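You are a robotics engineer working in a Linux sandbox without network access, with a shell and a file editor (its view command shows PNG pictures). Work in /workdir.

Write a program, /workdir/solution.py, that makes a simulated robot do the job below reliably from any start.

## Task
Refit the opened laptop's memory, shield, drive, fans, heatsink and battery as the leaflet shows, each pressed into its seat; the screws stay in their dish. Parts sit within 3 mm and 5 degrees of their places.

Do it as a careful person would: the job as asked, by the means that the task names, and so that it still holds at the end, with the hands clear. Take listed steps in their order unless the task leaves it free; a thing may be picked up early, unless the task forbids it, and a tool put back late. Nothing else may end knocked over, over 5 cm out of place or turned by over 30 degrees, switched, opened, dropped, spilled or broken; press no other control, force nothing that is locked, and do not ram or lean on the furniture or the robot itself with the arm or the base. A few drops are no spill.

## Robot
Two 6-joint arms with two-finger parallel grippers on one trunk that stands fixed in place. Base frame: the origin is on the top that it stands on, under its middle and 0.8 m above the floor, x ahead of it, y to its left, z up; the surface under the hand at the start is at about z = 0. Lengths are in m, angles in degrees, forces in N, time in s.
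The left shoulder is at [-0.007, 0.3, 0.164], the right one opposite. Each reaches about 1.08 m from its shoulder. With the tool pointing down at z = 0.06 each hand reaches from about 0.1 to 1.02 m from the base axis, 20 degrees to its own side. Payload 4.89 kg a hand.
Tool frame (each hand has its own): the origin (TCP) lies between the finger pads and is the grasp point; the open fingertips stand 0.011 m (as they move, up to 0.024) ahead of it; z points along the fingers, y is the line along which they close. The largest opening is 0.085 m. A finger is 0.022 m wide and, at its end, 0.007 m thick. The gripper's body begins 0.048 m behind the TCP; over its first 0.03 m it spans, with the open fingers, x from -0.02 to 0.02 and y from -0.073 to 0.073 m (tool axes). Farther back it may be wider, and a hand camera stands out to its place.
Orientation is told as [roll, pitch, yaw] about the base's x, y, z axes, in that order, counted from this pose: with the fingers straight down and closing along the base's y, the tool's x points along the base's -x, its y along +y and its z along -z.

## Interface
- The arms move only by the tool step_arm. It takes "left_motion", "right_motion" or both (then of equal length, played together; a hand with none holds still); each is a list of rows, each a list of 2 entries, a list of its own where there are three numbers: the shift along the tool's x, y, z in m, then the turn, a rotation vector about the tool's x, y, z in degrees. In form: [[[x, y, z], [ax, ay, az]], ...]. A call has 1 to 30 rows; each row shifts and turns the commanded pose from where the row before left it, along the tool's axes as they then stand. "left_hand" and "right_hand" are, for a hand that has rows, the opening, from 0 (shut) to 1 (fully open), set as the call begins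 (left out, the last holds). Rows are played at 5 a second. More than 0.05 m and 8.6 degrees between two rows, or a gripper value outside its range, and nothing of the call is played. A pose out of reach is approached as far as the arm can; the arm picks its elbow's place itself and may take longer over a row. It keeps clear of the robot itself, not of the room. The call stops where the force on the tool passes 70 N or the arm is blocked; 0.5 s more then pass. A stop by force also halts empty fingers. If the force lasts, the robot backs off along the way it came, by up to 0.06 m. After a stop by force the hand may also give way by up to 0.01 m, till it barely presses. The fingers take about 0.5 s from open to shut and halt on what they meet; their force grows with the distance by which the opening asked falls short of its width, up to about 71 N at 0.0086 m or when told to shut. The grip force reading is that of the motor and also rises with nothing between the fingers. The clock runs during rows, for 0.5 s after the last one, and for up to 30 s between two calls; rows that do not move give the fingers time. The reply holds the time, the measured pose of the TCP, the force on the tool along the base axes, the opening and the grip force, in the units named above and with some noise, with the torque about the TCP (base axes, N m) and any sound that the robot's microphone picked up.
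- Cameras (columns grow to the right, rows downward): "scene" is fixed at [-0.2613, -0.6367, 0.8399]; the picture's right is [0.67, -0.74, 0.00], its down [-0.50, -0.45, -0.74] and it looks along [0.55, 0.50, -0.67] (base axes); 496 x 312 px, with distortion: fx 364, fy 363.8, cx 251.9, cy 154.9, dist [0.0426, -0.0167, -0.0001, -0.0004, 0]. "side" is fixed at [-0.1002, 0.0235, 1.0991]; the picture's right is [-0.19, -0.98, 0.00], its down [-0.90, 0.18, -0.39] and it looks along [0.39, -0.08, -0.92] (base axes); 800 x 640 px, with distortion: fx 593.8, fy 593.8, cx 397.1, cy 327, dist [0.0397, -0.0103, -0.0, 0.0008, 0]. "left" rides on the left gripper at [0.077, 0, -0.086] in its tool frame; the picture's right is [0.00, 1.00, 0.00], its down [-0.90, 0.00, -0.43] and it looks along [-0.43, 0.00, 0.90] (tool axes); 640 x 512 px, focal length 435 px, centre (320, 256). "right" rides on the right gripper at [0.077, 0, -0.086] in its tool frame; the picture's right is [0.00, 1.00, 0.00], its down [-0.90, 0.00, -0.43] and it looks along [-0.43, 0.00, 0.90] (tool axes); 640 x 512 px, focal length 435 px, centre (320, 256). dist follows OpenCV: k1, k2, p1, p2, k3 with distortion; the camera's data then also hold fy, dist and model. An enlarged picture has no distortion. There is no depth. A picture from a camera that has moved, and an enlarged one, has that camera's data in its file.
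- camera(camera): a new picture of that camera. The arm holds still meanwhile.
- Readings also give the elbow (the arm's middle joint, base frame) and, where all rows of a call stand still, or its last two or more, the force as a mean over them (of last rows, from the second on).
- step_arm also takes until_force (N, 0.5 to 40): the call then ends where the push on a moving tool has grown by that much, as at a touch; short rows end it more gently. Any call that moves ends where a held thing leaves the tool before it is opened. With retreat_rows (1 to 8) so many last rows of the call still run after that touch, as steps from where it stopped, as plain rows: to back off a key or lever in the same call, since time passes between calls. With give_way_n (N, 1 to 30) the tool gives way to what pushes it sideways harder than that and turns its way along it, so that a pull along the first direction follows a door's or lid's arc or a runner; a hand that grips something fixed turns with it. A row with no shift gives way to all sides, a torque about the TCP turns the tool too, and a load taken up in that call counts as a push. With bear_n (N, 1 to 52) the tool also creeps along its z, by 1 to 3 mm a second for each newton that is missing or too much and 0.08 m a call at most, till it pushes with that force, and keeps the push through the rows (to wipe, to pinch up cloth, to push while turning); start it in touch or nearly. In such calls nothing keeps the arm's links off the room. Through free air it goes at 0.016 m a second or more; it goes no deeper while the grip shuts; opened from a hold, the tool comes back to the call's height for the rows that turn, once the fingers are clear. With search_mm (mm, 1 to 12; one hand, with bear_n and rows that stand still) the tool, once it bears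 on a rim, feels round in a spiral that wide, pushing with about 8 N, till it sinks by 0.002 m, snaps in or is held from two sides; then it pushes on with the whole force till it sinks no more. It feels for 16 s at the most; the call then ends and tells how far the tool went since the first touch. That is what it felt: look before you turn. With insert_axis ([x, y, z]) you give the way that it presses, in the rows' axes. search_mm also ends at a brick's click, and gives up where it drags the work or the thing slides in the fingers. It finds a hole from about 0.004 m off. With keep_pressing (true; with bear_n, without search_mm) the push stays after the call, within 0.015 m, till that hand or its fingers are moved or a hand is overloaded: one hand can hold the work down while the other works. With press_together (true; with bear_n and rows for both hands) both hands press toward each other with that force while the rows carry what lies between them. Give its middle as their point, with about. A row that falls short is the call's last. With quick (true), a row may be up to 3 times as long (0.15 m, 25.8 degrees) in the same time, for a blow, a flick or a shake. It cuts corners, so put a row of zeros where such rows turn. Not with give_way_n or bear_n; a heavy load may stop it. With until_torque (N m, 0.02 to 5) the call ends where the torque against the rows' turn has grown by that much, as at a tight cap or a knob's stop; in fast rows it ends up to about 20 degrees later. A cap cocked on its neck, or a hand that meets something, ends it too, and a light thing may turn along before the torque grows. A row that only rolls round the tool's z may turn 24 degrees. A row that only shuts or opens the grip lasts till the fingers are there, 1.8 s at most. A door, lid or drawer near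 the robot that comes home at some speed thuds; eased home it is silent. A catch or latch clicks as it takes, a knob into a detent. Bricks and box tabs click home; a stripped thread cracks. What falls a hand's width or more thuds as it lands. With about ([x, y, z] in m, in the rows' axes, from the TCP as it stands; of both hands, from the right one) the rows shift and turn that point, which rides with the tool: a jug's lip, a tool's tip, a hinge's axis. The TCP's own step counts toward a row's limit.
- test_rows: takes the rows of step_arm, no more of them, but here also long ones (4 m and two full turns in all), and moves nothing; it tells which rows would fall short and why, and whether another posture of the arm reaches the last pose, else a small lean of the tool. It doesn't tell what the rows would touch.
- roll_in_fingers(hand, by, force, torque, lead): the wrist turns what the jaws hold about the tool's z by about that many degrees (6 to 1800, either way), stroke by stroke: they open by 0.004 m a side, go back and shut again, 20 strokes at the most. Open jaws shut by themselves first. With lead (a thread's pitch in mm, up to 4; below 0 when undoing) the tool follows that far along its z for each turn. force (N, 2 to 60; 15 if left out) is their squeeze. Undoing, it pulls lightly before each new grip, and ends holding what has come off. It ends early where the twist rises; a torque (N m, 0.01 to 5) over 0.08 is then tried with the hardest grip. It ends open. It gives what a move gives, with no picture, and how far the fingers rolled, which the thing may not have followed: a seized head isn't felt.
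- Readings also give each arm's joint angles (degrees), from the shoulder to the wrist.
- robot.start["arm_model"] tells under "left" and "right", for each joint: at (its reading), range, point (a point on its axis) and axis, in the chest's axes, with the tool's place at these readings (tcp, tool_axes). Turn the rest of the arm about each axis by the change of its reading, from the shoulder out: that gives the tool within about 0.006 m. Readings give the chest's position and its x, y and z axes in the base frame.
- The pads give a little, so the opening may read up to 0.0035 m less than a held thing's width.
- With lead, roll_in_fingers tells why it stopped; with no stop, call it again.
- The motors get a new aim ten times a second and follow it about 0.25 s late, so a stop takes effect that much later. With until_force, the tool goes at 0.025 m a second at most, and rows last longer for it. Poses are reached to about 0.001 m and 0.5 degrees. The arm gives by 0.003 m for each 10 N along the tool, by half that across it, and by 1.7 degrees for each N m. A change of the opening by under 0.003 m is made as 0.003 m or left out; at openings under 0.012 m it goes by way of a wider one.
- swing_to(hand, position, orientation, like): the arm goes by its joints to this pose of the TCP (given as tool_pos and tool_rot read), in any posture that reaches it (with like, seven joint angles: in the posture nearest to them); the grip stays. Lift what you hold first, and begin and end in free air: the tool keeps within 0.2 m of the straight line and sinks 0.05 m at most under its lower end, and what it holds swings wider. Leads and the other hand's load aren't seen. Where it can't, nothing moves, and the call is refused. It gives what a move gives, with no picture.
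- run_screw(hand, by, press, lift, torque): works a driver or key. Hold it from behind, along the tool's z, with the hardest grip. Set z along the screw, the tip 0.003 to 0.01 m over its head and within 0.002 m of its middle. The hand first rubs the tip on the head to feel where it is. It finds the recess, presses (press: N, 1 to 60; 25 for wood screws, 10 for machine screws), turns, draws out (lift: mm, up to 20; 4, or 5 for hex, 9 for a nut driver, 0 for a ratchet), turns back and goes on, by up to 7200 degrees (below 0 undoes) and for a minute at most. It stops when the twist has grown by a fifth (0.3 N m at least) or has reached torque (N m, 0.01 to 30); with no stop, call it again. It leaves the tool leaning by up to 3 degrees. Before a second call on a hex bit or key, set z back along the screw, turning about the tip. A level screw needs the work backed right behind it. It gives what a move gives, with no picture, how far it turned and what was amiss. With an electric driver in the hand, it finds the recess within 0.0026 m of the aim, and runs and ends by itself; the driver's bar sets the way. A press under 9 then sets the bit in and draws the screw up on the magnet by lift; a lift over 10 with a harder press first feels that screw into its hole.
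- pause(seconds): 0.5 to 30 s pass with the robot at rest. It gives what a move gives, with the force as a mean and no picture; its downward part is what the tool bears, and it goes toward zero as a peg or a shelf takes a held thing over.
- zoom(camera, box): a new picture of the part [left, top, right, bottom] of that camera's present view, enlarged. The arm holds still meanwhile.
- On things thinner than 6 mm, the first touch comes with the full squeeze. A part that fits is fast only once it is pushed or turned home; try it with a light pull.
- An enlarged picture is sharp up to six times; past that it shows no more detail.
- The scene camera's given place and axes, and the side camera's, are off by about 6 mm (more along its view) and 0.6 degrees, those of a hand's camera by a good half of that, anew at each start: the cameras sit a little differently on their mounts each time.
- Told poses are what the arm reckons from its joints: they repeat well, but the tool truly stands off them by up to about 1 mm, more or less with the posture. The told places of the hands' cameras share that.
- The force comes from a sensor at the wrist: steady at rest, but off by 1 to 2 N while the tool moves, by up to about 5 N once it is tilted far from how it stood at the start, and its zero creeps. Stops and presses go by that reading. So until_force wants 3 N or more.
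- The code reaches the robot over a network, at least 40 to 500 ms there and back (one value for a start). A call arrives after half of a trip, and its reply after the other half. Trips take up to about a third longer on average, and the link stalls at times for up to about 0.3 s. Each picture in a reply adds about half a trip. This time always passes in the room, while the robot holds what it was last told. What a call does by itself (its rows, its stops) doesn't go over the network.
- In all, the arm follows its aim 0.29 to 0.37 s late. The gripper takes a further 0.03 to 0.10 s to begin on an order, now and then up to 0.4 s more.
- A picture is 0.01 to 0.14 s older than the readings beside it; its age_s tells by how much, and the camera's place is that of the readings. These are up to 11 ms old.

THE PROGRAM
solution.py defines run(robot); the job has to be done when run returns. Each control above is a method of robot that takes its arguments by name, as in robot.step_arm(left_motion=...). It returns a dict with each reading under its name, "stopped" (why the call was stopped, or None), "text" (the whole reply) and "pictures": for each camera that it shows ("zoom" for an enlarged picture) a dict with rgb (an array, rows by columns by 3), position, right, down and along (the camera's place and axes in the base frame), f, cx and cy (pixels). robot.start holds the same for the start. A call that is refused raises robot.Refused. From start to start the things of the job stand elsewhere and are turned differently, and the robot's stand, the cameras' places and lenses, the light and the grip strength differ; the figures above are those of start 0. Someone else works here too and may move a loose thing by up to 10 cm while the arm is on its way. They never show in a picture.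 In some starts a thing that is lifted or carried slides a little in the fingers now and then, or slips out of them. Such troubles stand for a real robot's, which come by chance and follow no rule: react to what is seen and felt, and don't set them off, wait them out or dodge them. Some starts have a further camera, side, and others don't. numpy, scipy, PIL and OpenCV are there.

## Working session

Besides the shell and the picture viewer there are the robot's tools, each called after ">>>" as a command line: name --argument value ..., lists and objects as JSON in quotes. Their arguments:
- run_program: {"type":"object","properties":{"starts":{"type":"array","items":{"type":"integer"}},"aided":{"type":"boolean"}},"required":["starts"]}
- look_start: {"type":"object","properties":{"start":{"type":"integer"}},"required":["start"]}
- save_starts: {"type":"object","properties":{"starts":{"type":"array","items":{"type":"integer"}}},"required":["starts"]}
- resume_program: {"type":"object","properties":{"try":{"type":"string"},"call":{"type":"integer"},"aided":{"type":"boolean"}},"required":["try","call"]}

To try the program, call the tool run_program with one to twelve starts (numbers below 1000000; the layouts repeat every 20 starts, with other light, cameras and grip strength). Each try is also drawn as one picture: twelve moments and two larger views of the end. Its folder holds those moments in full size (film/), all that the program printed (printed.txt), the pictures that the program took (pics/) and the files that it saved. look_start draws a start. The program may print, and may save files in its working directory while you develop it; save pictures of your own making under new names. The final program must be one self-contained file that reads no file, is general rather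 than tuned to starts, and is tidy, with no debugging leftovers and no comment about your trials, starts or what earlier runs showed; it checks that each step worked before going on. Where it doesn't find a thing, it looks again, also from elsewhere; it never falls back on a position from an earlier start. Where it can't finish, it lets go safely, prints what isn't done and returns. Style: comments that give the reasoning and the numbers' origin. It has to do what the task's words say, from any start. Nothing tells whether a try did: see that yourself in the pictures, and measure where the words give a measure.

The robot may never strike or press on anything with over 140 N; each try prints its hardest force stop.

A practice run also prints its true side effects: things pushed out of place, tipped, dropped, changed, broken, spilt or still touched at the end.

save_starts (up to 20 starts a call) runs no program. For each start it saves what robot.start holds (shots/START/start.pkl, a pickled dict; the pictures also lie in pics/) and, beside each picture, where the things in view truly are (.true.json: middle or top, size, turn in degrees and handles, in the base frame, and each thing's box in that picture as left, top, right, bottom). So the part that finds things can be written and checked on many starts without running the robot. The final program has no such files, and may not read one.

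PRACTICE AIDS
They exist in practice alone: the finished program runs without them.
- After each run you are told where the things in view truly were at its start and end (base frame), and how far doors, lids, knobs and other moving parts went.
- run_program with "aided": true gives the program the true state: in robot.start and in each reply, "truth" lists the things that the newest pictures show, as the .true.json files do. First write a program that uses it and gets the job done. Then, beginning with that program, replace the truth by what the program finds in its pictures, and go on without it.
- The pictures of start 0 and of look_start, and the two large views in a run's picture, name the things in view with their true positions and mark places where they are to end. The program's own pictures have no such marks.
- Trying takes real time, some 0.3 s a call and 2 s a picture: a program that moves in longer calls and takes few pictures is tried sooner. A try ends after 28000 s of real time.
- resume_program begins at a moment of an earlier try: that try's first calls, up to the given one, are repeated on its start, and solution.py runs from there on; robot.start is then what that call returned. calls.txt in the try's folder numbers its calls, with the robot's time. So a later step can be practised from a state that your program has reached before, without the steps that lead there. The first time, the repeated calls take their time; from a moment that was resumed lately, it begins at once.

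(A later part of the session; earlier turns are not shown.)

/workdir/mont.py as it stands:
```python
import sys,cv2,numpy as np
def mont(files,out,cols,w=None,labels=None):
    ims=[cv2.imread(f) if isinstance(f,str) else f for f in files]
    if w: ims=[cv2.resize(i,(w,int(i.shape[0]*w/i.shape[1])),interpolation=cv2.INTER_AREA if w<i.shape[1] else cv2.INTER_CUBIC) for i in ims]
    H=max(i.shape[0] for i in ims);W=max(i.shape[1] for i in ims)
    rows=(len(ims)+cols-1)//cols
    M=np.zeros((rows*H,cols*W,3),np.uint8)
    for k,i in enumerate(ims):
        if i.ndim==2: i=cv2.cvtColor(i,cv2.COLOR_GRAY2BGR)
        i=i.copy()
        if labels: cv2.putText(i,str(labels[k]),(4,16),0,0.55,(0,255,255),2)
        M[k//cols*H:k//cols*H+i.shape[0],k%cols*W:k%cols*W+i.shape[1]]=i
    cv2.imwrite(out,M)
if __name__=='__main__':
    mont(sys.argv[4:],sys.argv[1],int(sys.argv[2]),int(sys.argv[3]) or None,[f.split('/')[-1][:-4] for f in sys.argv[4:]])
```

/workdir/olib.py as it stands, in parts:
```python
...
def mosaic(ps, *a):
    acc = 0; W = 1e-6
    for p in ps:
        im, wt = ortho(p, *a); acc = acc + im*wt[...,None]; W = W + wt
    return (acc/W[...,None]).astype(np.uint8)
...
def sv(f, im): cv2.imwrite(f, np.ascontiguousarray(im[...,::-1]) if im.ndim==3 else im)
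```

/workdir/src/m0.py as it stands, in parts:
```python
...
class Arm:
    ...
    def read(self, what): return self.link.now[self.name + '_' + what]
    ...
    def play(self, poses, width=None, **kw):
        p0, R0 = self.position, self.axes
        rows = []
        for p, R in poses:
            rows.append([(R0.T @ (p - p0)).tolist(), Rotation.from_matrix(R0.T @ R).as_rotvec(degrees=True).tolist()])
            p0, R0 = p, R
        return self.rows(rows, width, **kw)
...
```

View /workdir/v/a.png

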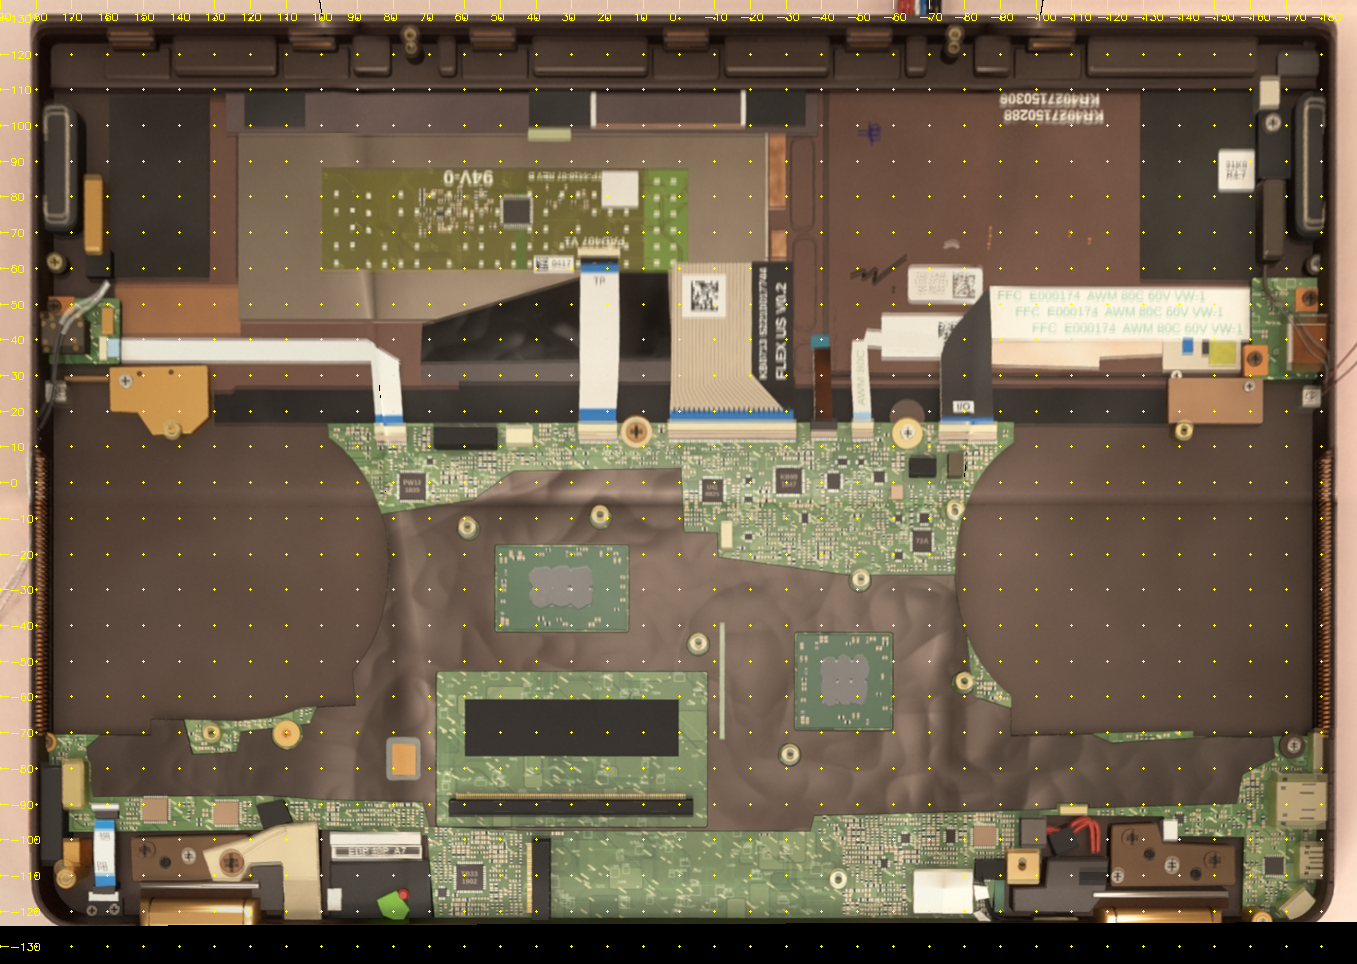

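View /workdir/v/b.png

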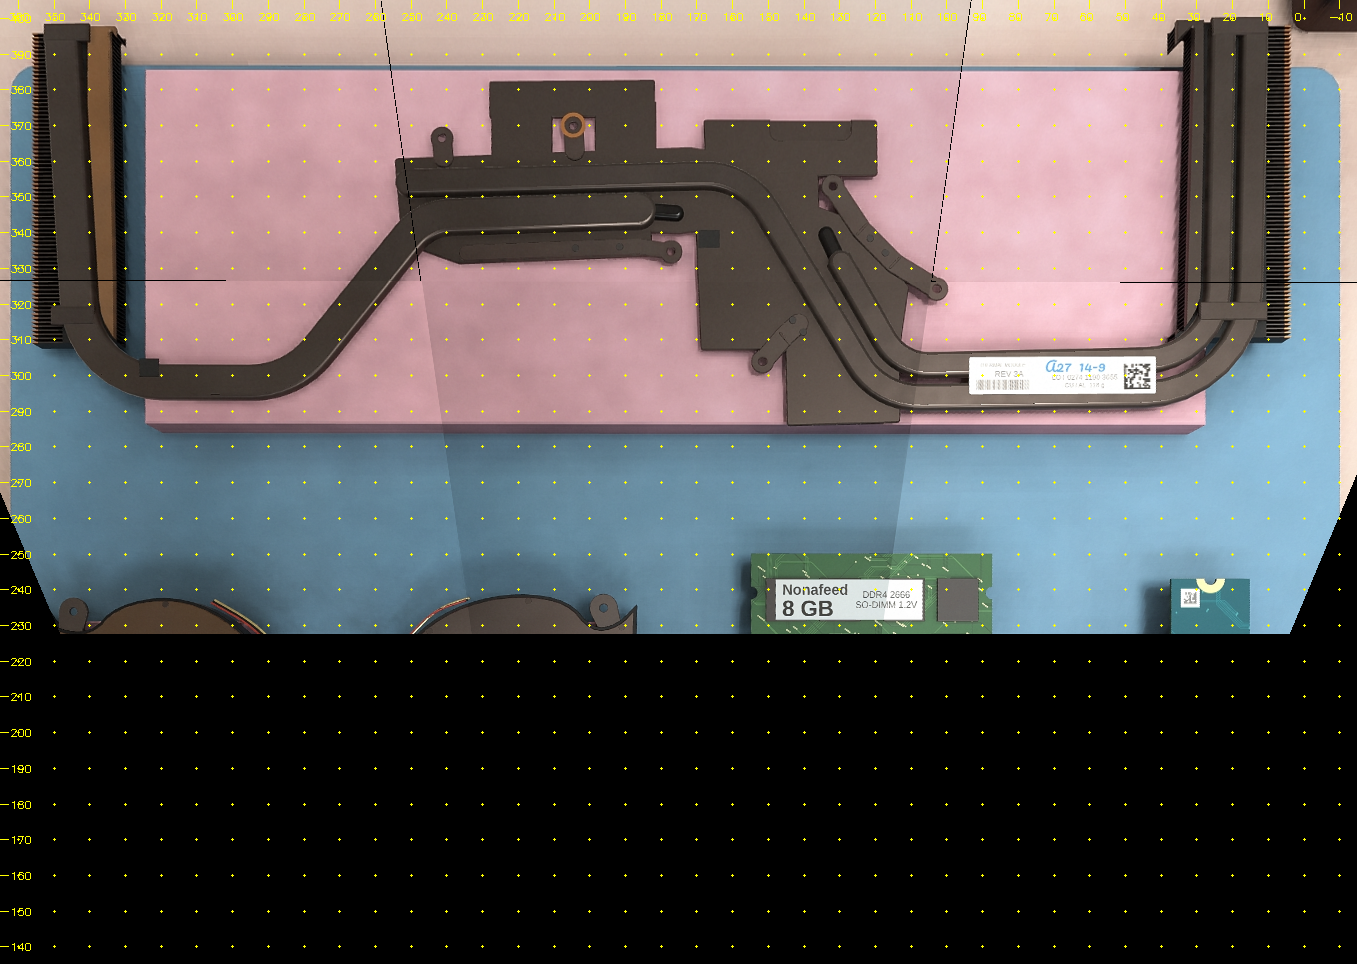

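View /workdir/runs/008_start4/x_leafabove.png

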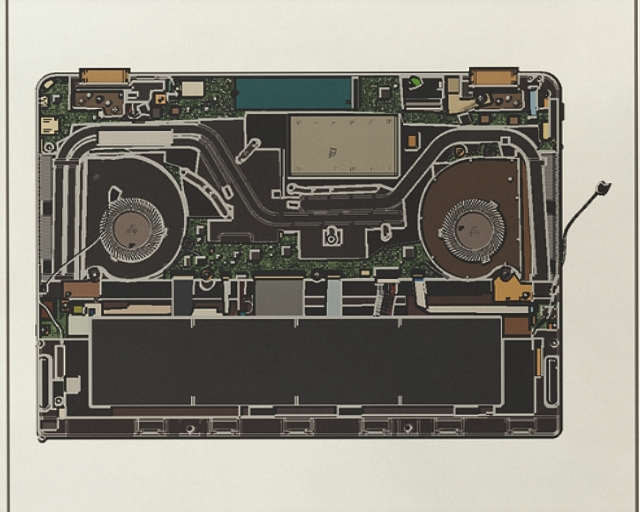

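```bash
cd /workdir && ls runs/008_start4/ runs/007_start4 | head -60; ls shots/4 shots/4/pics
```

```text
runs/007_start4:
calls.txt
film
film.png
pics
printed.txt
shots.pkl
solution.py
x_after.png
x_bear10.png
x_bear20.png
x_bear5.png
x_held.png
x_hover.png
x_leafclose.png
x_parked.png
x_parked2.png
x_pre.png
x_touch.png

runs/008_start4/:
calls.txt
film
film.png
pics
printed.txt
shots.pkl
solution.py
x_after.png
x_bear10.png
x_bear20.png
x_bear5.png
x_held.png
x_hover.png
x_leafabove.png
x_touch.png
shots/4:
pics
start.pkl

shots/4/pics:
000_left.json
000_left.png
000_left.true.json
000_right.json
000_right.png
000_right.true.json
000_scene.json
000_scene.png
000_scene.true.json
000_side.json
000_side.png
000_side.true.json
```

View /workdir/runs/007_start4/x_leafclose.png

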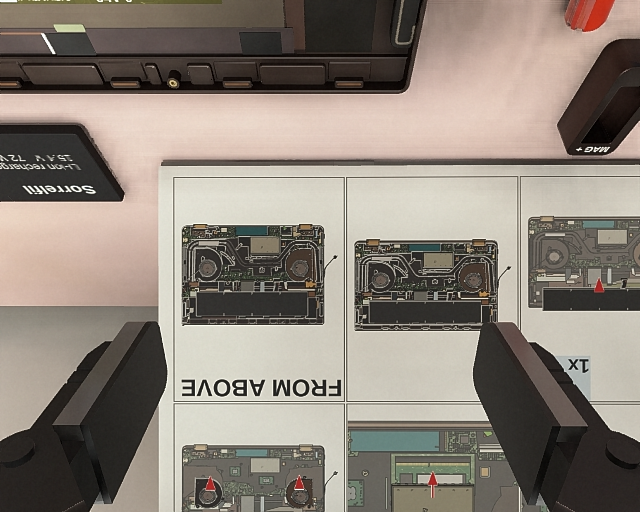

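```bash
cd /workdir && ls runs/00[2-6]*/x_* | head -80
```

```text
runs/003_start4/x_lap.png
runs/003_start4/x_leaf.png
runs/003_start4/x_leaf0.png
runs/003_start4/x_leaf1.png
runs/003_start4/x_leaf2.png
runs/003_start4/x_leaf3.png
runs/003_start4/x_rest.png
runs/004_start4/x_lap.png
runs/004_start4/x_lap00.png
runs/004_start4/x_lap01.png
runs/004_start4/x_lap02.png
runs/004_start4/x_lap03.png
runs/004_start4/x_lap10.png
runs/004_start4/x_lap11.png
runs/004_start4/x_lap12.png
runs/004_start4/x_lap13.png
runs/004_start4/x_lap20.png
runs/004_start4/x_lap21.png
runs/004_start4/x_lap22.png
runs/004_start4/x_lap23.png
runs/004_start4/x_leaf.png
runs/004_start4/x_leafA0.png
runs/004_start4/x_leafA1.png
runs/004_start4/x_leafA2.png
runs/004_start4/x_leafA3.png
runs/004_start4/x_leafB0.png
runs/004_start4/x_leafB1.png
runs/004_start4/x_leafB2.png
runs/004_start4/x_leafB3.png
runs/004_start4/x_left_fanbl.png
runs/004_start4/x_left_fanbr.png
runs/004_start4/x_left_hsL.png
runs/004_start4/x_left_hsM.png
runs/004_start4/x_left_hsR.png
runs/004_start4/x_left_mem.png
runs/004_start4/x_left_shield.png
runs/004_start4/x_left_ssd.png
runs/004_start4/x_near_fanbl.png
runs/004_start4/x_near_fanbr.png
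runs/004_start4/x_near_hsL.png
runs/004_start4/x_near_hsM.png
runs/004_start4/x_near_hsR.png
runs/004_start4/x_near_mem.png
runs/004_start4/x_near_shield.png
runs/004_start4/x_near_ssd.png
runs/004_start4/x_rest.png
runs/004_start4/x_rest_left.png
runs/004_start4/x_rest_near.png
runs/004_start4/x_top_fanbl.png
runs/004_start4/x_top_fanbr.png
runs/004_start4/x_top_hsL.png
runs/004_start4/x_top_hsM.png
runs/004_start4/x_top_hsR.png
runs/004_start4/x_top_mem.png
runs/004_start4/x_top_shield.png
runs/004_start4/x_top_ssd.png
```

```bash
cd /workdir && python3 mont.py v/c.png 2 640 runs/004_start4/x_leafA0.png runs/004_start4/x_leafA1.png runs/004_start4/x_leafA2.png runs/004_start4/x_leafA3.png runs/004_start4/x_leaf.png runs/003_start4/x_leaf.png
```

```text
(no output)
```

View /workdir/v/c.png

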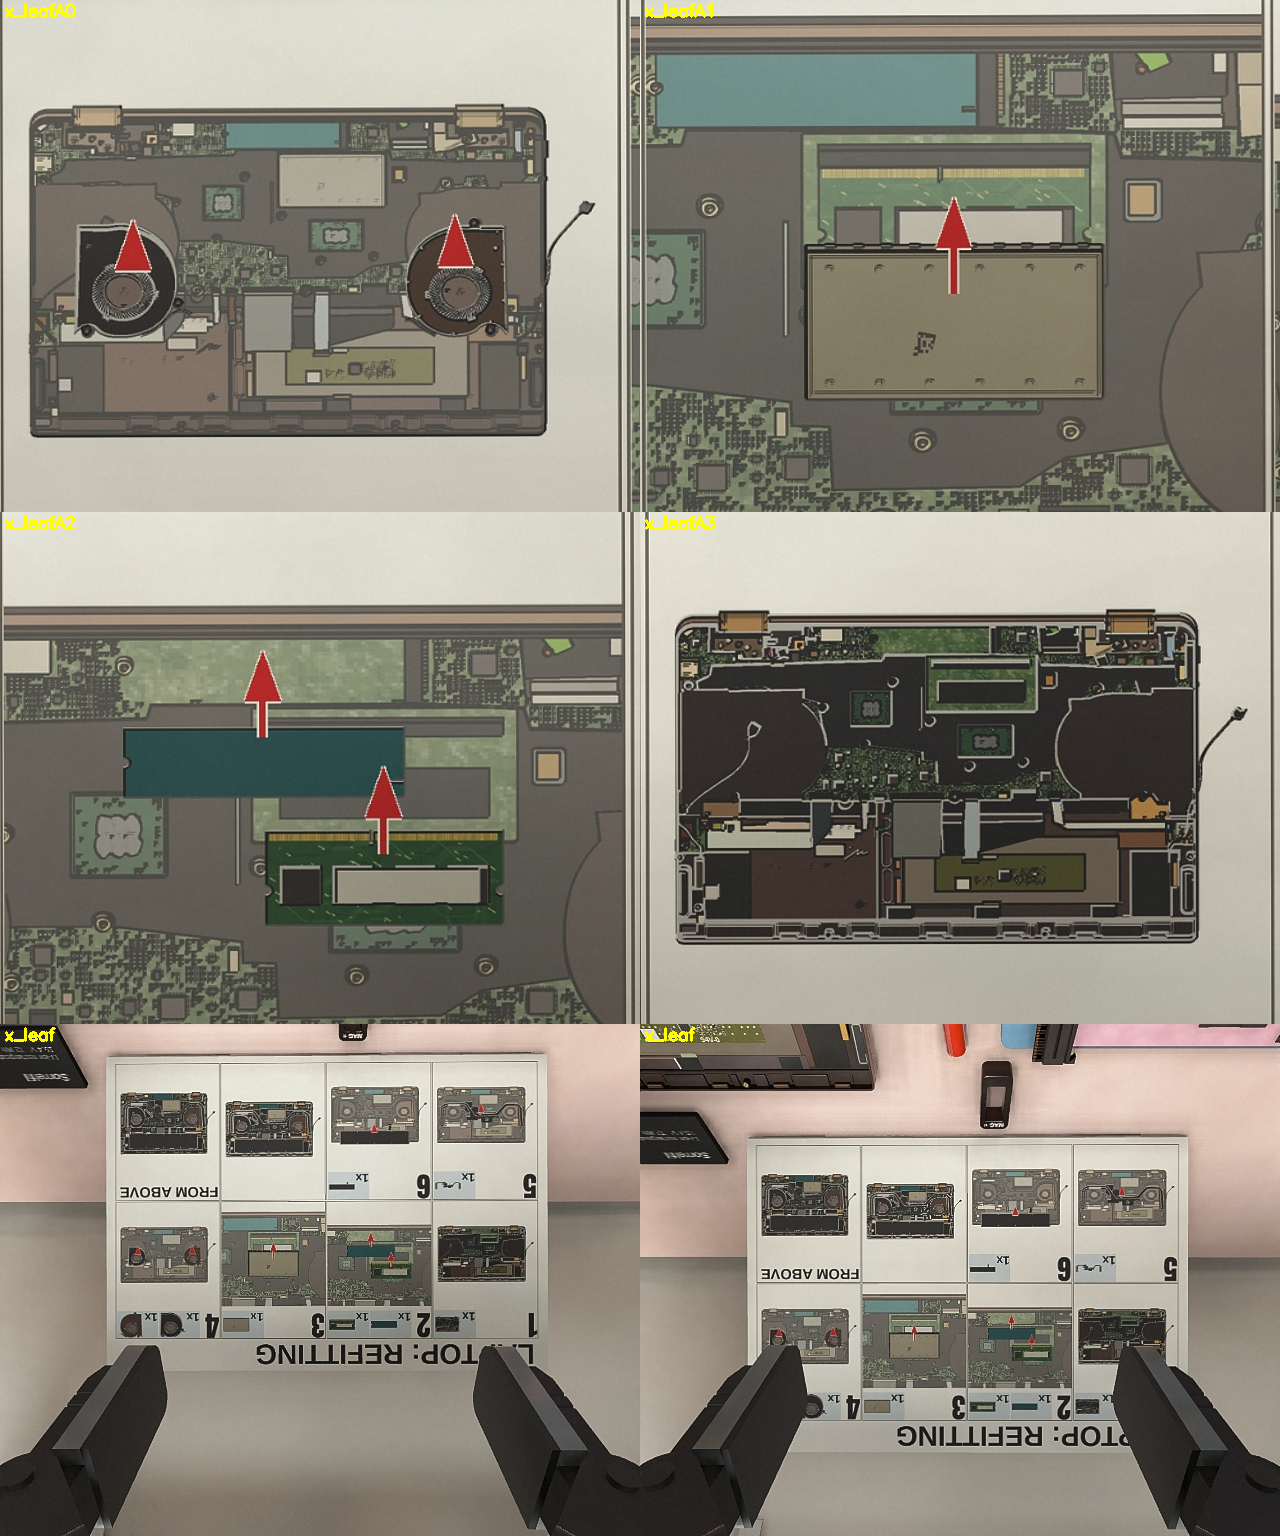

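```bash
cd /workdir && python3 - <<'E'
import json,glob,collections,pickle,numpy as np
for s in range(20):
    T={}
    for f in glob.glob(f'shots/{s}/pics/*.true.json'):
        for t in json.load(open(f))['things']: T[t['name']]=t
    st=pickle.load(open(f'shots/{s}/start.pkl','rb'))
    print(s,[ (n[:9],T[n]['foot_top_z']) for n in T if any(k in n for k in('ssd','memory','opened','fan','battery','heatsink')) and 'foot_top_z' in T[n]], st['chest position'])
print(sorted(T))
print(st['pictures']['left'].keys(), st['text'][-600:])
E
```

```text
0 [('memory mo', [0.015, 0.018]), ('memory sh', [0.011, 0.015]), ('teal ssd', [0.015, 0.017]), ('brown coo', [0.015, 0.021]), ('black coo', [0.015, 0.021]), ('heatsink', [0.01, 0.022]), ('laptop ba', [0.0, 0.009])] [-0.0001, -0.0, 0.1639]
1 [('memory mo', [0.015, 0.018]), ('memory sh', [0.011, 0.015]), ('teal ssd', [0.015, 0.017]), ('brown coo', [0.015, 0.021]), ('black coo', [0.015, 0.021]), ('heatsink', [0.01, 0.022]), ('laptop ba', [0.0, 0.009])] [-0.0001, 0.0001, 0.1639]
2 [('memory mo', [0.015, 0.018]), ('memory sh', [0.011, 0.015]), ('teal ssd', [0.015, 0.017]), ('brown coo', [0.015, 0.021]), ('black coo', [0.015, 0.021]), ('heatsink', [0.01, 0.022]), ('laptop ba', [0.0, 0.009]), ('blue memo', [0.0, 0.003]), ('black ssd', [0.0, 0.002])] [-0.0001, 0.0, 0.164]
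3 [('memory mo', [0.015, 0.018]), ('memory sh', [0.011, 0.015]), ('teal ssd', [0.015, 0.017]), ('brown coo', [0.015, 0.021]), ('black coo', [0.015, 0.021]), ('heatsink', [0.01, 0.022]), ('laptop ba', [0.0, 0.009])] [0.0001, 0.0001, 0.1638]
4 [('memory mo', [0.015, 0.018]), ('memory sh', [0.011, 0.015]), ('teal ssd', [0.015, 0.017]), ('brown coo', [0.015, 0.021]), ('black coo', [0.015, 0.021]), ('heatsink', [0.01, 0.022]), ('laptop ba', [0.0, 0.009]), ('opened la', [0.007, 0.016])] [0.0001, 0.0001, 0.1641]
5 [('memory mo', [0.015, 0.018]), ('memory sh', [0.011, 0.015]), ('teal ssd', [0.015, 0.017]), ('brown coo', [0.015, 0.021]), ('black coo', [0.015, 0.021]), ('heatsink', [0.01, 0.022]), ('laptop ba', [0.0, 0.009])] [-0.0001, -0.0001, 0.164]
6 [('memory mo', [0.015, 0.018]), ('memory sh', [0.011, 0.015]), ('teal ssd', [0.015, 0.017]), ('brown coo', [0.015, 0.021]), ('black coo', [0.015, 0.021]), ('heatsink', [0.01, 0.022]), ('laptop ba', [0.0, 0.006])] [-0.0001, -0.0001, 0.1638]
7 [('memory mo', [0.015, 0.018]), ('memory sh', [0.011, 0.015]), ('teal ssd', [0.015, 0.017]), ('brown coo', [0.015, 0.021]), ('black coo', [0.015, 0.021]), ('heatsink', [0.01, 0.022]), ('laptop ba', [0.0, 0.009])] [-0.0001, 0.0, 0.1638]
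8 [('memory mo', [0.015, 0.018]), ('memory sh', [0.011, 0.015]), ('teal ssd', [0.015, 0.017]), ('brown coo', [0.015, 0.021]), ('black coo', [0.015, 0.021]), ('heatsink', [0.01, 0.022]), ('laptop ba', [0.0, 0.009])] [0.0001, 0.0, 0.1641]
9 [('memory mo', [0.015, 0.018]), ('memory sh', [0.011, 0.015]), ('teal ssd', [0.015, 0.017]), ('brown coo', [0.015, 0.021]), ('black coo', [0.015, 0.021]), ('heatsink', [0.01, 0.022]), ('laptop ba', [0.0, 0.009])] [-0.0, 0.0, 0.164]
10 [('memory mo', [0.015, 0.018]), ('memory sh', [0.011, 0.015]), ('teal ssd', [0.015, 0.017]), ('brown coo', [0.015, 0.021]), ('black coo', [0.015, 0.021]), ('heatsink', [0.01, 0.022]), ('laptop ba', [0.0, 0.009])] [0.0, -0.0001, 0.1639]
11 [('memory mo', [0.015, 0.018]), ('memory sh', [0.011, 0.015]), ('teal ssd', [0.015, 0.017]), ('brown coo', [0.015, 0.021]), ('black coo', [0.015, 0.021]), ('heatsink', [0.01, 0.022]), ('laptop ba', [0.0, 0.009])] [0.0001, 0.0001, 0.164]
12 [('memory mo', [0.015, 0.018]), ('memory sh', [0.011, 0.015]), ('teal ssd', [0.015, 0.017]), ('brown coo', [0.015, 0.021]), ('black coo', [0.015, 0.021]), ('heatsink', [0.01, 0.022]), ('laptop ba', [0.0, 0.009]), ('opened la', [0.007, 0.016])] [0.0001, -0.0002, 0.164]
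13 [('memory mo', [0.015, 0.018]), ('memory sh', [0.011, 0.015]), ('teal ssd', [0.015, 0.017]), ('brown coo', [0.015, 0.021]), ('black coo', [0.015, 0.021]), ('heatsink', [0.01, 0.022]), ('laptop ba', [0.0, 0.009]), ('opened la', [0.007, 0.016])] [-0.0001, -0.0001, 0.1639]
14 [('memory mo', [0.015, 0.018]), ('memory sh', [0.011, 0.015]), ('teal ssd', [0.015, 0.017]), ('brown coo', [0.015, 0.021]), ('black coo', [0.015, 0.021]), ('heatsink', [0.01, 0.022]), ('laptop ba', [0.0, 0.009]), ('opened la', [0.007, 0.016])] [-0.0001, 0.0, 0.1641]
15 [('memory mo', [0.015, 0.018]), ('memory sh', [0.011, 0.015]), ('teal ssd', [0.015, 0.017]), ('brown coo', [0.015, 0.021]), ('black coo', [0.015, 0.021]), ('heatsink', [0.01, 0.022]), ('laptop ba', [0.0, 0.009])] [0.0001, 0.0001, 0.1641]
16 [('memory mo', [0.015, 0.018]), ('memory sh', [0.011, 0.015]), ('teal ssd', [0.015, 0.017]), ('brown coo', [0.015, 0.021]), ('black coo', [0.015, 0.021]), ('heatsink', [0.01, 0.022]), ('laptop ba', [0.0, 0.006])] [-0.0001, 0.0001, 0.164]
17 [('memory mo', [0.015, 0.018]), ('memory sh', [0.011, 0.015]), ('teal ssd', [0.015, 0.017]), ('brown coo', [0.015, 0.021]), ('black coo', [0.015, 0.021]), ('heatsink', [0.01, 0.022]), ('laptop ba', [0.0, 0.009])] [0.0001, -0.0001, 0.1639]
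18 [('memory mo', [0.015, 0.018]), ('memory sh', [0.011, 0.015]), ('teal ssd', [0.015, 0.017]), ('brown coo', [0.015, 0.021]), ('black coo', [0.015, 0.021]), ('heatsink', [0.01, 0.022]), ('laptop ba', [0.0, 0.009])] [0.0001, -0.0001, 0.164]
19 [('memory mo', [0.015, 0.018]), ('memory sh', [0.011, 0.015]), ('teal ssd', [0.015, 0.017]), ('brown coo', [0.015, 0.021]), ('black coo', [0.015, 0.021]), ('heatsink', [0.01, 0.022]), ('laptop ba', [0.0, 0.009])] [-0.0, 0.0001, 0.1639]
['backlight ribbon cable', 'bit magnetiser', 'black cooling fan', 'brown cooling fan', 'heatsink', 'keyboard ribbon cable', 'laptop battery', 'laptop leaflet', 'laptop parts rest', 'memory module', 'memory shield', 'red antenna lead', 'red screwdriver', 'sensor ribbon cable', 'teal ssd', 'usb board ribbon cable']
dict_keys(['position', 'right', 'down', 'along', 'f', 'cx', 'cy', 'age_s', 'rgb']) t_contact_force: [0.0, 0.0, 0.0]
left_torque: [0.0, 0.0, 0.0]
left_grip_width: 0.0851
left_grasp_force: 0.0
left_joint angles: [29.5, -5.4, 0.0, 107.8, 102.4, 90.0, 29.5]
left_elbow: [0.0209, 0.434, 0.587]
right_tool_pos: [0.4406, -0.3462, 0.3101]
right_tool_rot: [0.1, 0.0, 0.1]
right_contact_force: [0.0, 0.0, 0.0]
right_torque: [0.0, 0.0, 0.0]
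right_grip_width: 0.0851
right_grasp_force: 0.1
right_joint angles: [-9.3, -17.5, 0.0, 110.0, 92.5, 89.9, -9.4]
right_elbow: [-0.065, -0.3918, 0.5691]
chest position: [-0.0, 0.0001, 0.1639]
chest axes: [[1.0, 0.0, 0.0], [0.0, 1.0, 0.0], [0.0, 0.0, 1.0]]
```

```bash
cd /workdir && cat > src/a_head.py <<'E'
import cv2
import numpy as np
from scipy.optimize import least_squares
from scipy.spatial.transform import Rotation

MM = 0.001
UP = np.array([0., 0., 1.])


class Trouble(Exception):
    """A step did not work; the message says how."""


# ---------------------------------------------------------------- poses (4 x 4, metres, degrees)

def frame(position=(0, 0, 0), turn=(0, 0, 0)):
    """The pose with this origin, turned by this rotation vector."""
    pose = np.eye(4)
    pose[:3, :3] = Rotation.from_rotvec(turn, degrees=True).as_matrix()
    pose[:3, 3] = position
    return pose


def level(position, yaw=0.):
    return frame(position, UP * yaw)


def inverse(pose):
    return np.linalg.inv(pose)


def carry(pose, points):
    return np.asarray(points, float) @ pose[:3, :3].T + pose[:3, 3]


def turn_of(pose):
    return Rotation.from_matrix(pose[:3, :3]).as_rotvec(degrees=True)


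def yaw_of(pose):
    return np.degrees(np.arctan2(pose[1, 0], pose[0, 0]))


def tilt_of(pose):
    return np.degrees(np.arccos(min(1., pose[2, 2])))


def wrap(angle):
    return (angle + 180) % 360 - 180


def tip_ahead(width):
    """How far the fingertips stand ahead of the TCP: they swing on 55 mm links (24 mm shut, 11 mm open)."""
    return np.sqrt(0.055 ** 2 - (width / 2 - 0.006) ** 2) - 0.0307


E
cat > src/c_vision.py <<'E'
# ---------------------------------------------------------------- seeing

class View:
    """A picture from a hand camera, in which drawings can be searched for and measured."""

    def __init__(self, picture, mount, tool, width):
        self.rgb = cv2.GaussianBlur(picture['rgb'].astype(np.float32), (0, 0), 0.7)
        self.slopes = [cv2.Sobel(self.rgb, -1, *way, scale=1 / 8) for way in ((1, 0), (0, 1))]
        # Most of a picture is plain, so its lower quartile of slopes is the camera's grain.
        self.faint = max(1.0, 3 * np.percentile(np.hypot(*self.slopes).mean(2), 25))
        axes = np.stack([picture['right'], picture['down'], picture['along']], 1)
        self.told = frame(picture['position'], Rotation.from_matrix(axes).as_rotvec(degrees=True))
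        self.mount = mount  # the camera's true place on the hand; shared, so calibrating mends old views too
        self.focal = picture['f']
        self.centre = np.array([picture['cx'], picture['cy']]) - 0.5
        self.clear = np.zeros(self.rgb.shape[:2], np.uint8)
        self.clear[3:-3, 3:-3] = 1
        for side in (-1, 1):
            finger = [(x, side * y, z) for x in (-0.012, 0.012) for y in (width / 2, width / 2 + 0.008)
                      for z in (tip_ahead(width), -0.02)]
            knuckle = [(x, side * y, -0.035) for x in (-0.02, 0.02) for y in (0.4 * width, 0.07)]
            self.block(self.clear, cv2.convexHull(np.float32(self.pixels(tool, finger + knuckle)))[:, 0])

    @property
    def camera(self):
        return self.told @ self.mount

    def pixels(self, pose, points):
        seen = carry(inverse(self.camera) @ pose, points)
        return self.centre + self.focal * seen[..., :2] / np.maximum(seen[..., 2:], 0.01)

    @staticmethod
    def block(mask, corners):
        corners = [np.int32(np.round(corners))]
        cv2.fillPoly(mask, corners, 0)
        cv2.polylines(mask, corners, True, 0, 7)

    def mask(self, covers):
        """The pixels that neither the fingers nor the (drawing, pose) pairs in covers hide."""
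        mask = self.clear.copy()
        for drawing, pose in covers:
            self.block(mask, self.pixels(pose, drawing.outline))
        return mask

    @staticmethod
    def sample(image, pixels, how=cv2.INTER_LINEAR):
        return cv2.remap(image, np.float32(pixels), None, how)

    def search(self, drawing, guess, radius, turn, covers=(), count=1):
        """The likeliest poses within radius and turn of the guess, best first.

        The picture is laid flat at the thing's height, and its edge directions are correlated with the
        drawing's. Clutter has no favourite direction and sums to nothing, whatever the light.
        """
        pixel = (self.camera[2, 3] - guess[2, 3]) / self.focal
        cell = max(pixel, min(radius / 8, 0.002))
        half, span, fine = int(drawing.size / cell) + 2, int(radius / cell) + 1, round(cell / pixel)
        cells = 2 * (half + span) + 1
        axis = ((np.arange(cells * fine) + 0.5) / fine - cells / 2) * cell
        grid = np.stack(np.broadcast_arrays(axis[None], axis[:, None], 0.), -1)
        pixels = self.pixels(level(guess[:3, 3]), grid)
        flat = self.sample(self.rgb, pixels)
        slope = cv2.Sobel(flat, -1, 1, 0, scale=1 / 8) + 1j * cv2.Sobel(flat, -1, 0, 1, scale=1 / 8)
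        power = (abs(slope) ** 2).mean(2) + (2 * self.faint) ** 2
        maps = np.dstack([slope.mean(2) / np.sqrt(power), (slope ** 2).mean(2) / power]).view(np.float32)
        maps *= self.sample(self.mask(covers), pixels, cv2.INTER_NEAREST)[..., None]
        maps = cv2.GaussianBlur(cv2.resize(maps, (cells, cells), interpolation=cv2.INTER_AREA), (0, 0), 0.6)

        steps = int(np.radians(turn) * drawing.size / (1.5 * cell)) + 1
        yaws = np.linspace(-turn, turn, 2 * steps + 1)
        best, best_yaw = np.zeros((2, 2 * span + 1, 2 * span + 1))
        for yaw in yaws:
            axes = (level((0, 0, 0), yaw) @ guess)[:3, :3]
            spots = np.round(drawing.points @ axes[:2].T / cell).astype(int) + half
            outward = drawing.normals @ (axes[0] + 1j * axes[1])
            wanted = np.c_[-drawing.tones * outward, (drawing.tones == 0) * outward ** 2]
            pattern = np.zeros((2 * half + 1, 2 * half + 1, 2), np.complex64)
            np.add.at(pattern, (spots[:, 1], spots[:, 0]), wanted)
            score = cv2.matchTemplate(maps, pattern.view(np.float32), cv2.TM_CCORR)
            best_yaw[score > best] = yaw
            best = np.maximum(best, score)

        poses = []
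        while len(poses) < count and best.max() > 0:
            row, column = np.unravel_index(best.argmax(), best.shape)
            pose = level((0, 0, 0), best_yaw[row, column]) @ guess
            pose[:3, 3] = guess[:3, 3] + cell * np.array([column - span, row - span, 0])
            poses.append(pose)
            cv2.circle(best, (int(column), int(row)), 8, 0, -1)
        return poses

    def match(self, drawing, pose, reach, mask):
        """Looks across each drawn edge, reach pixels either way, for the edge in the picture.

        Gives the drawn points in sight, where each is seen, the way across it, and which were found.
        """
        points = drawing.points.copy()
        eye = (inverse(pose) @ self.camera)[:3, 3]
        # Where a side wall faces the camera, the outline that shows is its lower edge.
        points[:, 2] -= drawing.walls * (((eye - points) * drawing.normals).sum(1) > 0)
        pixels = self.pixels(pose, points)
        sight = self.sample(mask, pixels[None], cv2.INTER_NEAREST)[0] > 0
        points, pixels, tones = points[sight], pixels[sight], drawing.tones[sight, None]
        if not sight.any():
            return points, pixels, pixels, sight[sight]
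        along = self.pixels(pose, points + MM * np.cross(UP, drawing.normals[sight])) - pixels
        along /= np.linalg.norm(along, axis=1, keepdims=True)
        across = along[:, ::-1] * [-1, 1]
        offsets = np.arange(-reach - 1., reach + 2)
        rungs = pixels[:, None] + offsets[:, None] * across[:, None]
        slopes = np.stack([sum(self.sample(image, rungs + k * along[:, None], cv2.INTER_CUBIC) for k in (-2, 0, 2))
                           for image in self.slopes], -1) / 3
        rise, crosswise = (np.einsum('nkcd,nd->nkc', slopes, way) for way in (across, along))
        strength = np.where(tones, -tones * rise.mean(2), np.sqrt((rise ** 2).mean(2)))
        before, here, after = strength[:, :-2], strength[:, 1:-1], strength[:, 2:]
        peaks = (here > before) & (here >= after) & (here > self.faint + 2 * abs(crosswise[:, 1:-1]).mean(2))
        merit = peaks * np.sqrt(abs(here)) * np.exp(-(offsets[1:-1] / (reach + 1)) ** 2)
        pick = np.arange(len(points)), merit.argmax(1)
        bend = np.minimum(before - 2 * here + after, -1e-6)[pick]
        shift = offsets[1:-1][pick[1]] + np.clip(0.5 * (before - after)[pick] / bend, -0.5, 0.5)
        return points, pixels + shift[:, None] * across, across, merit[pick] > 0


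def fit(drawing, guess, views, covers=(), play=(0.002, 2.), mount=None):
    """Refines a pose by least squares over the edges; gives it with the share of them that fit.

    play is how far height (m) and tilt (degrees) are expected to differ from the guess. With mount,
    the place of the camera on the hand is fitted along with it, in that array.
    """
    spread = [0.02, 0.02, play[0], play[1], play[1], 20.]
    if mount is not None:
        spread += [0.004] * 3 + [0.4] * 3  # what the cameras' mounts are said to be off by
        first_mount = mount.copy()
    masks = [view.mask(covers) for view in views]

    def posed(x):
        x = x * spread
        if mount is not None:
            mount[:] = first_mount @ frame(x[6:9], x[9:])
        return guess @ frame(x[:3], x[3:6])

    def misses(x):
        pose = posed(x)
        return np.concatenate([((view.pixels(pose, points) - seen) * across).sum(1)[found]
                               for view, (points, seen, across, found) in zip(views, matches)])

    def costs(x):
        # Stray edges count less and less; neighbouring points err together, so ten count as one.
        miss = misses(x) / (0.3 * reach)
        return np.r_[miss / (1 + miss ** 2) ** 0.4 / np.sqrt(10), x]

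    x = np.zeros(len(spread))
    for reach in (6, 4, 3, 2, 2):
        matches = [view.match(drawing, posed(x), reach, mask) for view, mask in zip(views, masks)]
        x = least_squares(costs, x, method='lm', max_nfev=8 * len(x)).x
    in_sight = sum(len(match[0]) for match in matches)
    # A few edges fit anywhere, so a sliver of the thing must not count as all of it.
    share = (abs(misses(x)) < 1).sum() / max(in_sight, drawing.enough * len(views))
    return posed(x), share


E
cat > src/b_draw0.py <<'E'
# ---------------------------------------------------------------- drawings of the things

BRIGHT, DARK, EITHER = 1, -1, 0  # the inside of an edge against what lies outside it


def line(corners, z, tone=EITHER, wall=0., skip=0.7):
    """Edge samples (mm) along corners that run anticlockwise round the inside; wall is the drop outside."""
    corners = np.c_[corners, np.broadcast_to(z, len(corners))]
    rows = []
    for a, b in zip(corners, corners[1:]):
        length = np.linalg.norm(b - a)
        way = (b - a) / length
        count = max(1, round((length - 2 * skip) / 1.5))
        for s in skip + (np.arange(count) + 0.5) / count * (length - 2 * skip):
            rows.append([*(a + s * way), way[1], -way[0], 0, tone, wall])
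    return rows


def box(x0, x1, y0, y1, z, tone=EITHER, wall=0.):
    return line([(x0, y0), (x1, y0), (x1, y1), (x0, y1), (x0, y0)], z, tone, wall)


def ring(x, y, r, z, tone=EITHER):
    angles = np.linspace(0, 2 * np.pi, max(12, round(4 * r)), endpoint=False)
    return [[x + r * c, y + r * s, z, c, s, 0, tone, 0] for c, s in zip(np.cos(angles), np.sin(angles))]


class Drawing:
    """The edges by which a thing is known, and the outline of what it covers."""

    def __init__(self, edges, outline=None):
        rows = np.concatenate(edges)
        self.points, self.normals = rows[:, :3] * MM, rows[:, 3:6]
        self.tones, self.walls = rows[:, 6], rows[:, 7] * MM
        self.size = np.linalg.norm(self.points, axis=1).max()
        self.enough = min(0.4 * len(rows), 120)
        flat = cv2.convexHull(np.float32(rows[:, :2]))[:, 0] if outline is None else np.array(outline)
        self.outline = np.c_[flat, np.zeros(len(flat))] * MM


E
cat > dv.py <<'E'
import pickle,sys,time,glob,os
import numpy as np
np.set_printoptions(precision=3, suppress=True, linewidth=170)
for f in ('a_head','b_draw0','b_draw1','c_vision'):
    if os.path.exists('/workdir/src/%s.py'%f): exec(compile(open('/workdir/src/%s.py'%f).read(),f,'exec'))
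from mont import mont
def attitude(yaw, lean=0., roll=0.):
    return Rotation.from_euler('xyz', [roll, lean, yaw], degrees=True).as_matrix() * [-1, 1, -1]
def toolof(p):
    ax=np.stack([p['right'],p['down'],p['along']],1)
    C=np.array([[0,1,0],[-0.903,0,-0.43],[-0.43,0,0.903]]).T
    R=Rotation.from_matrix(ax@C.T).as_matrix(); T=np.eye(4); T[:3,:3]=R; T[:3,3]=p['position']-R@[0.077,0,-0.086]
    return T
def mkview(p, mount=None, width=None, hand=None):
    if width is None:
        r=p.get('reading') or {}
        width=r.get((hand or 'left')+'_grip_width',0.085)
    return View(p, np.eye(4) if mount is None else mount, toolof(p), width)
def overlay(view, drawing, pose, k=2, covers=(), im=None, crop=False):
    if im is None:
        im=cv2.resize(np.uint8(255*(view.rgb/255)**0.7),None,fx=k,fy=k,interpolation=cv2.INTER_CUBIC)[...,::-1].copy()
    mask=view.mask(covers)
    for c in cv2.findContours(cv2.resize(mask,None,fx=k,fy=k,interpolation=0),cv2.RETR_LIST,cv2.CHAIN_APPROX_SIMPLE)[0]: cv2.polylines(im,[c],True,(255,255,0),1)
    P,seen,ac,found=view.match(drawing,pose,2,mask); uv=view.pixels(pose,P)
    ok=found&(abs(((uv-seen)*ac).sum(1))<1)
    for q,o,f in zip(uv,ok,found):
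        c=tuple(np.int32(((q+.5)*k-.5)*16)); cv2.circle(im,c,16,(0,255,0) if o else (0,160,255) if f else (0,0,255),-1,cv2.LINE_AA,4)
    if crop and len(uv):
        a=np.maximum(0,(uv.min(0)-15)*k).astype(int); b=((uv.max(0)+15)*k).astype(int); im=im[a[1]:b[1],a[0]:b[0]]
    return im
def ps(T): return '(%.2f %.2f %.2f | %.2f %.2f %.2f)'%(*T[:3,3]*1000,*turn_of(T))
E
python3 - <<'E'
import pickle
for f in ('ba_lap','ba_parts','ba_bat'):
    C,P,x=pickle.load(open(f'/workdir/{f}.pkl','rb'))
    for k in C:
        if '_' not in k: print(f,k,C[k]['position'].round(3),C[k]['along'].round(2))
E
cat mk3.py
```

```text
ba_lap a [0.338 0.05  0.345] [ 0.21  0.   -0.98]
ba_lap b [0.186 0.053 0.296] [ 0.65 -0.01 -0.76]
ba_lap c [0.285 0.131 0.211] [ 0.21  0.   -0.98]
ba_lap d [ 0.286 -0.029  0.21 ] [ 0.2   0.   -0.98]
ba_lap e [0.348 0.029 0.271] [ 0.    0.43 -0.9 ]
ba_lap f [0.415 0.072 0.271] [-0.34 -0.26 -0.9 ]
ba_lap g [0.356 0.059 0.251] [-0.43 -0.07 -0.9 ]
ba_parts a [0.267 0.175 0.349] [ 0.19  0.   -0.98]
ba_parts b [0.206 0.174 0.289] [ 0.57  0.   -0.82]
ba_parts c [0.203 0.081 0.215] [ 0.19 -0.   -0.98]
ba_parts d [0.219 0.27  0.218] [ 0.09  0.   -1.  ]
ba_parts i [0.337 0.182 0.298] [ 0.2  -0.   -0.98]
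ba_parts e [0.265 0.092 0.276] [-0.    0.43 -0.9 ]
ba_parts f [0.294 0.189 0.276] [ 0.   -0.43 -0.9 ]
ba_parts g [0.281 0.156 0.258] [-0.42 -0.07 -0.91]
ba_bat a [ 0.418 -0.424  0.257] [ 0.43 -0.   -0.9 ]
ba_bat b [ 0.45  -0.396  0.222] [ 0.28  0.21 -0.94]
ba_bat c [ 0.455 -0.456  0.222] [ 0.29 -0.19 -0.94]
ba_bat d [ 0.382 -0.426  0.244] [ 0.55  0.01 -0.83]
ba_bat e [ 0.474 -0.389  0.204] [ 0.05  0.3  -0.95]
ba_bat f [ 0.48  -0.468  0.203] [ 0.06 -0.29 -0.95]
from ba import *
import sys
if not os.path.exists('ba_bat.pkl'):
    pickle.dump(ba('runs/023_start4/shots.pkl',list('abcdef'),0.007),open('ba_bat.pkl','wb'))
C,P,x=pickle.load(open('ba_bat.pkl','rb'))
m=(P[:,0]>0.457)&(P[:,0]<0.517)&(abs(P[:,1]+0.43)<0.14)
A=np.c_[P[m,:2]-[0.487,-0.43],np.ones(m.sum())]; c=np.linalg.lstsq(A,P[m,2],rcond=None)[0]; print('battery top plane',c, m.sum())
ps=[C[k] for k in C if k[0] in 'a' and '_' in k]
im=mosaic(ps,0.42,0.53,-0.585,-0.275,0.0075,0.00022)
a=grid(im,0.53,-0.275,0.00022,0.01,0.487,-0.43)
C,P,x=pickle.load(open('ba_parts.pkl','rb'))
ps=[C[k] for k in C if k[0] in 'd' and '_' in k]
im=mosaic(ps,0.14,0.25,0.175,0.365,0.0215,0.000135)
b=grid(im,0.25,0.365,0.000135,0.01)
w=min(a.shape[1],b.shape[1])
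sv('v/a.png',np.vstack([a[:,:w],b[:,:w]]))
```

```bash
cd /workdir && python3 mk3.py && python3 - <<'E'
from ba import *
C,P,x=pickle.load(open('ba_parts.pkl','rb'))
ps=[C[k] for k in C if k[0] in 'c' and '_' in k]
im=mosaic(ps,0.14,0.26,0.005,0.165,0.017,0.000125)
sv('v/c.png',grid(im,0.26,0.165,0.000125,0.01))
E
```

```text
battery top plane [-0.0358  0.0002  0.008 ] 2816
```

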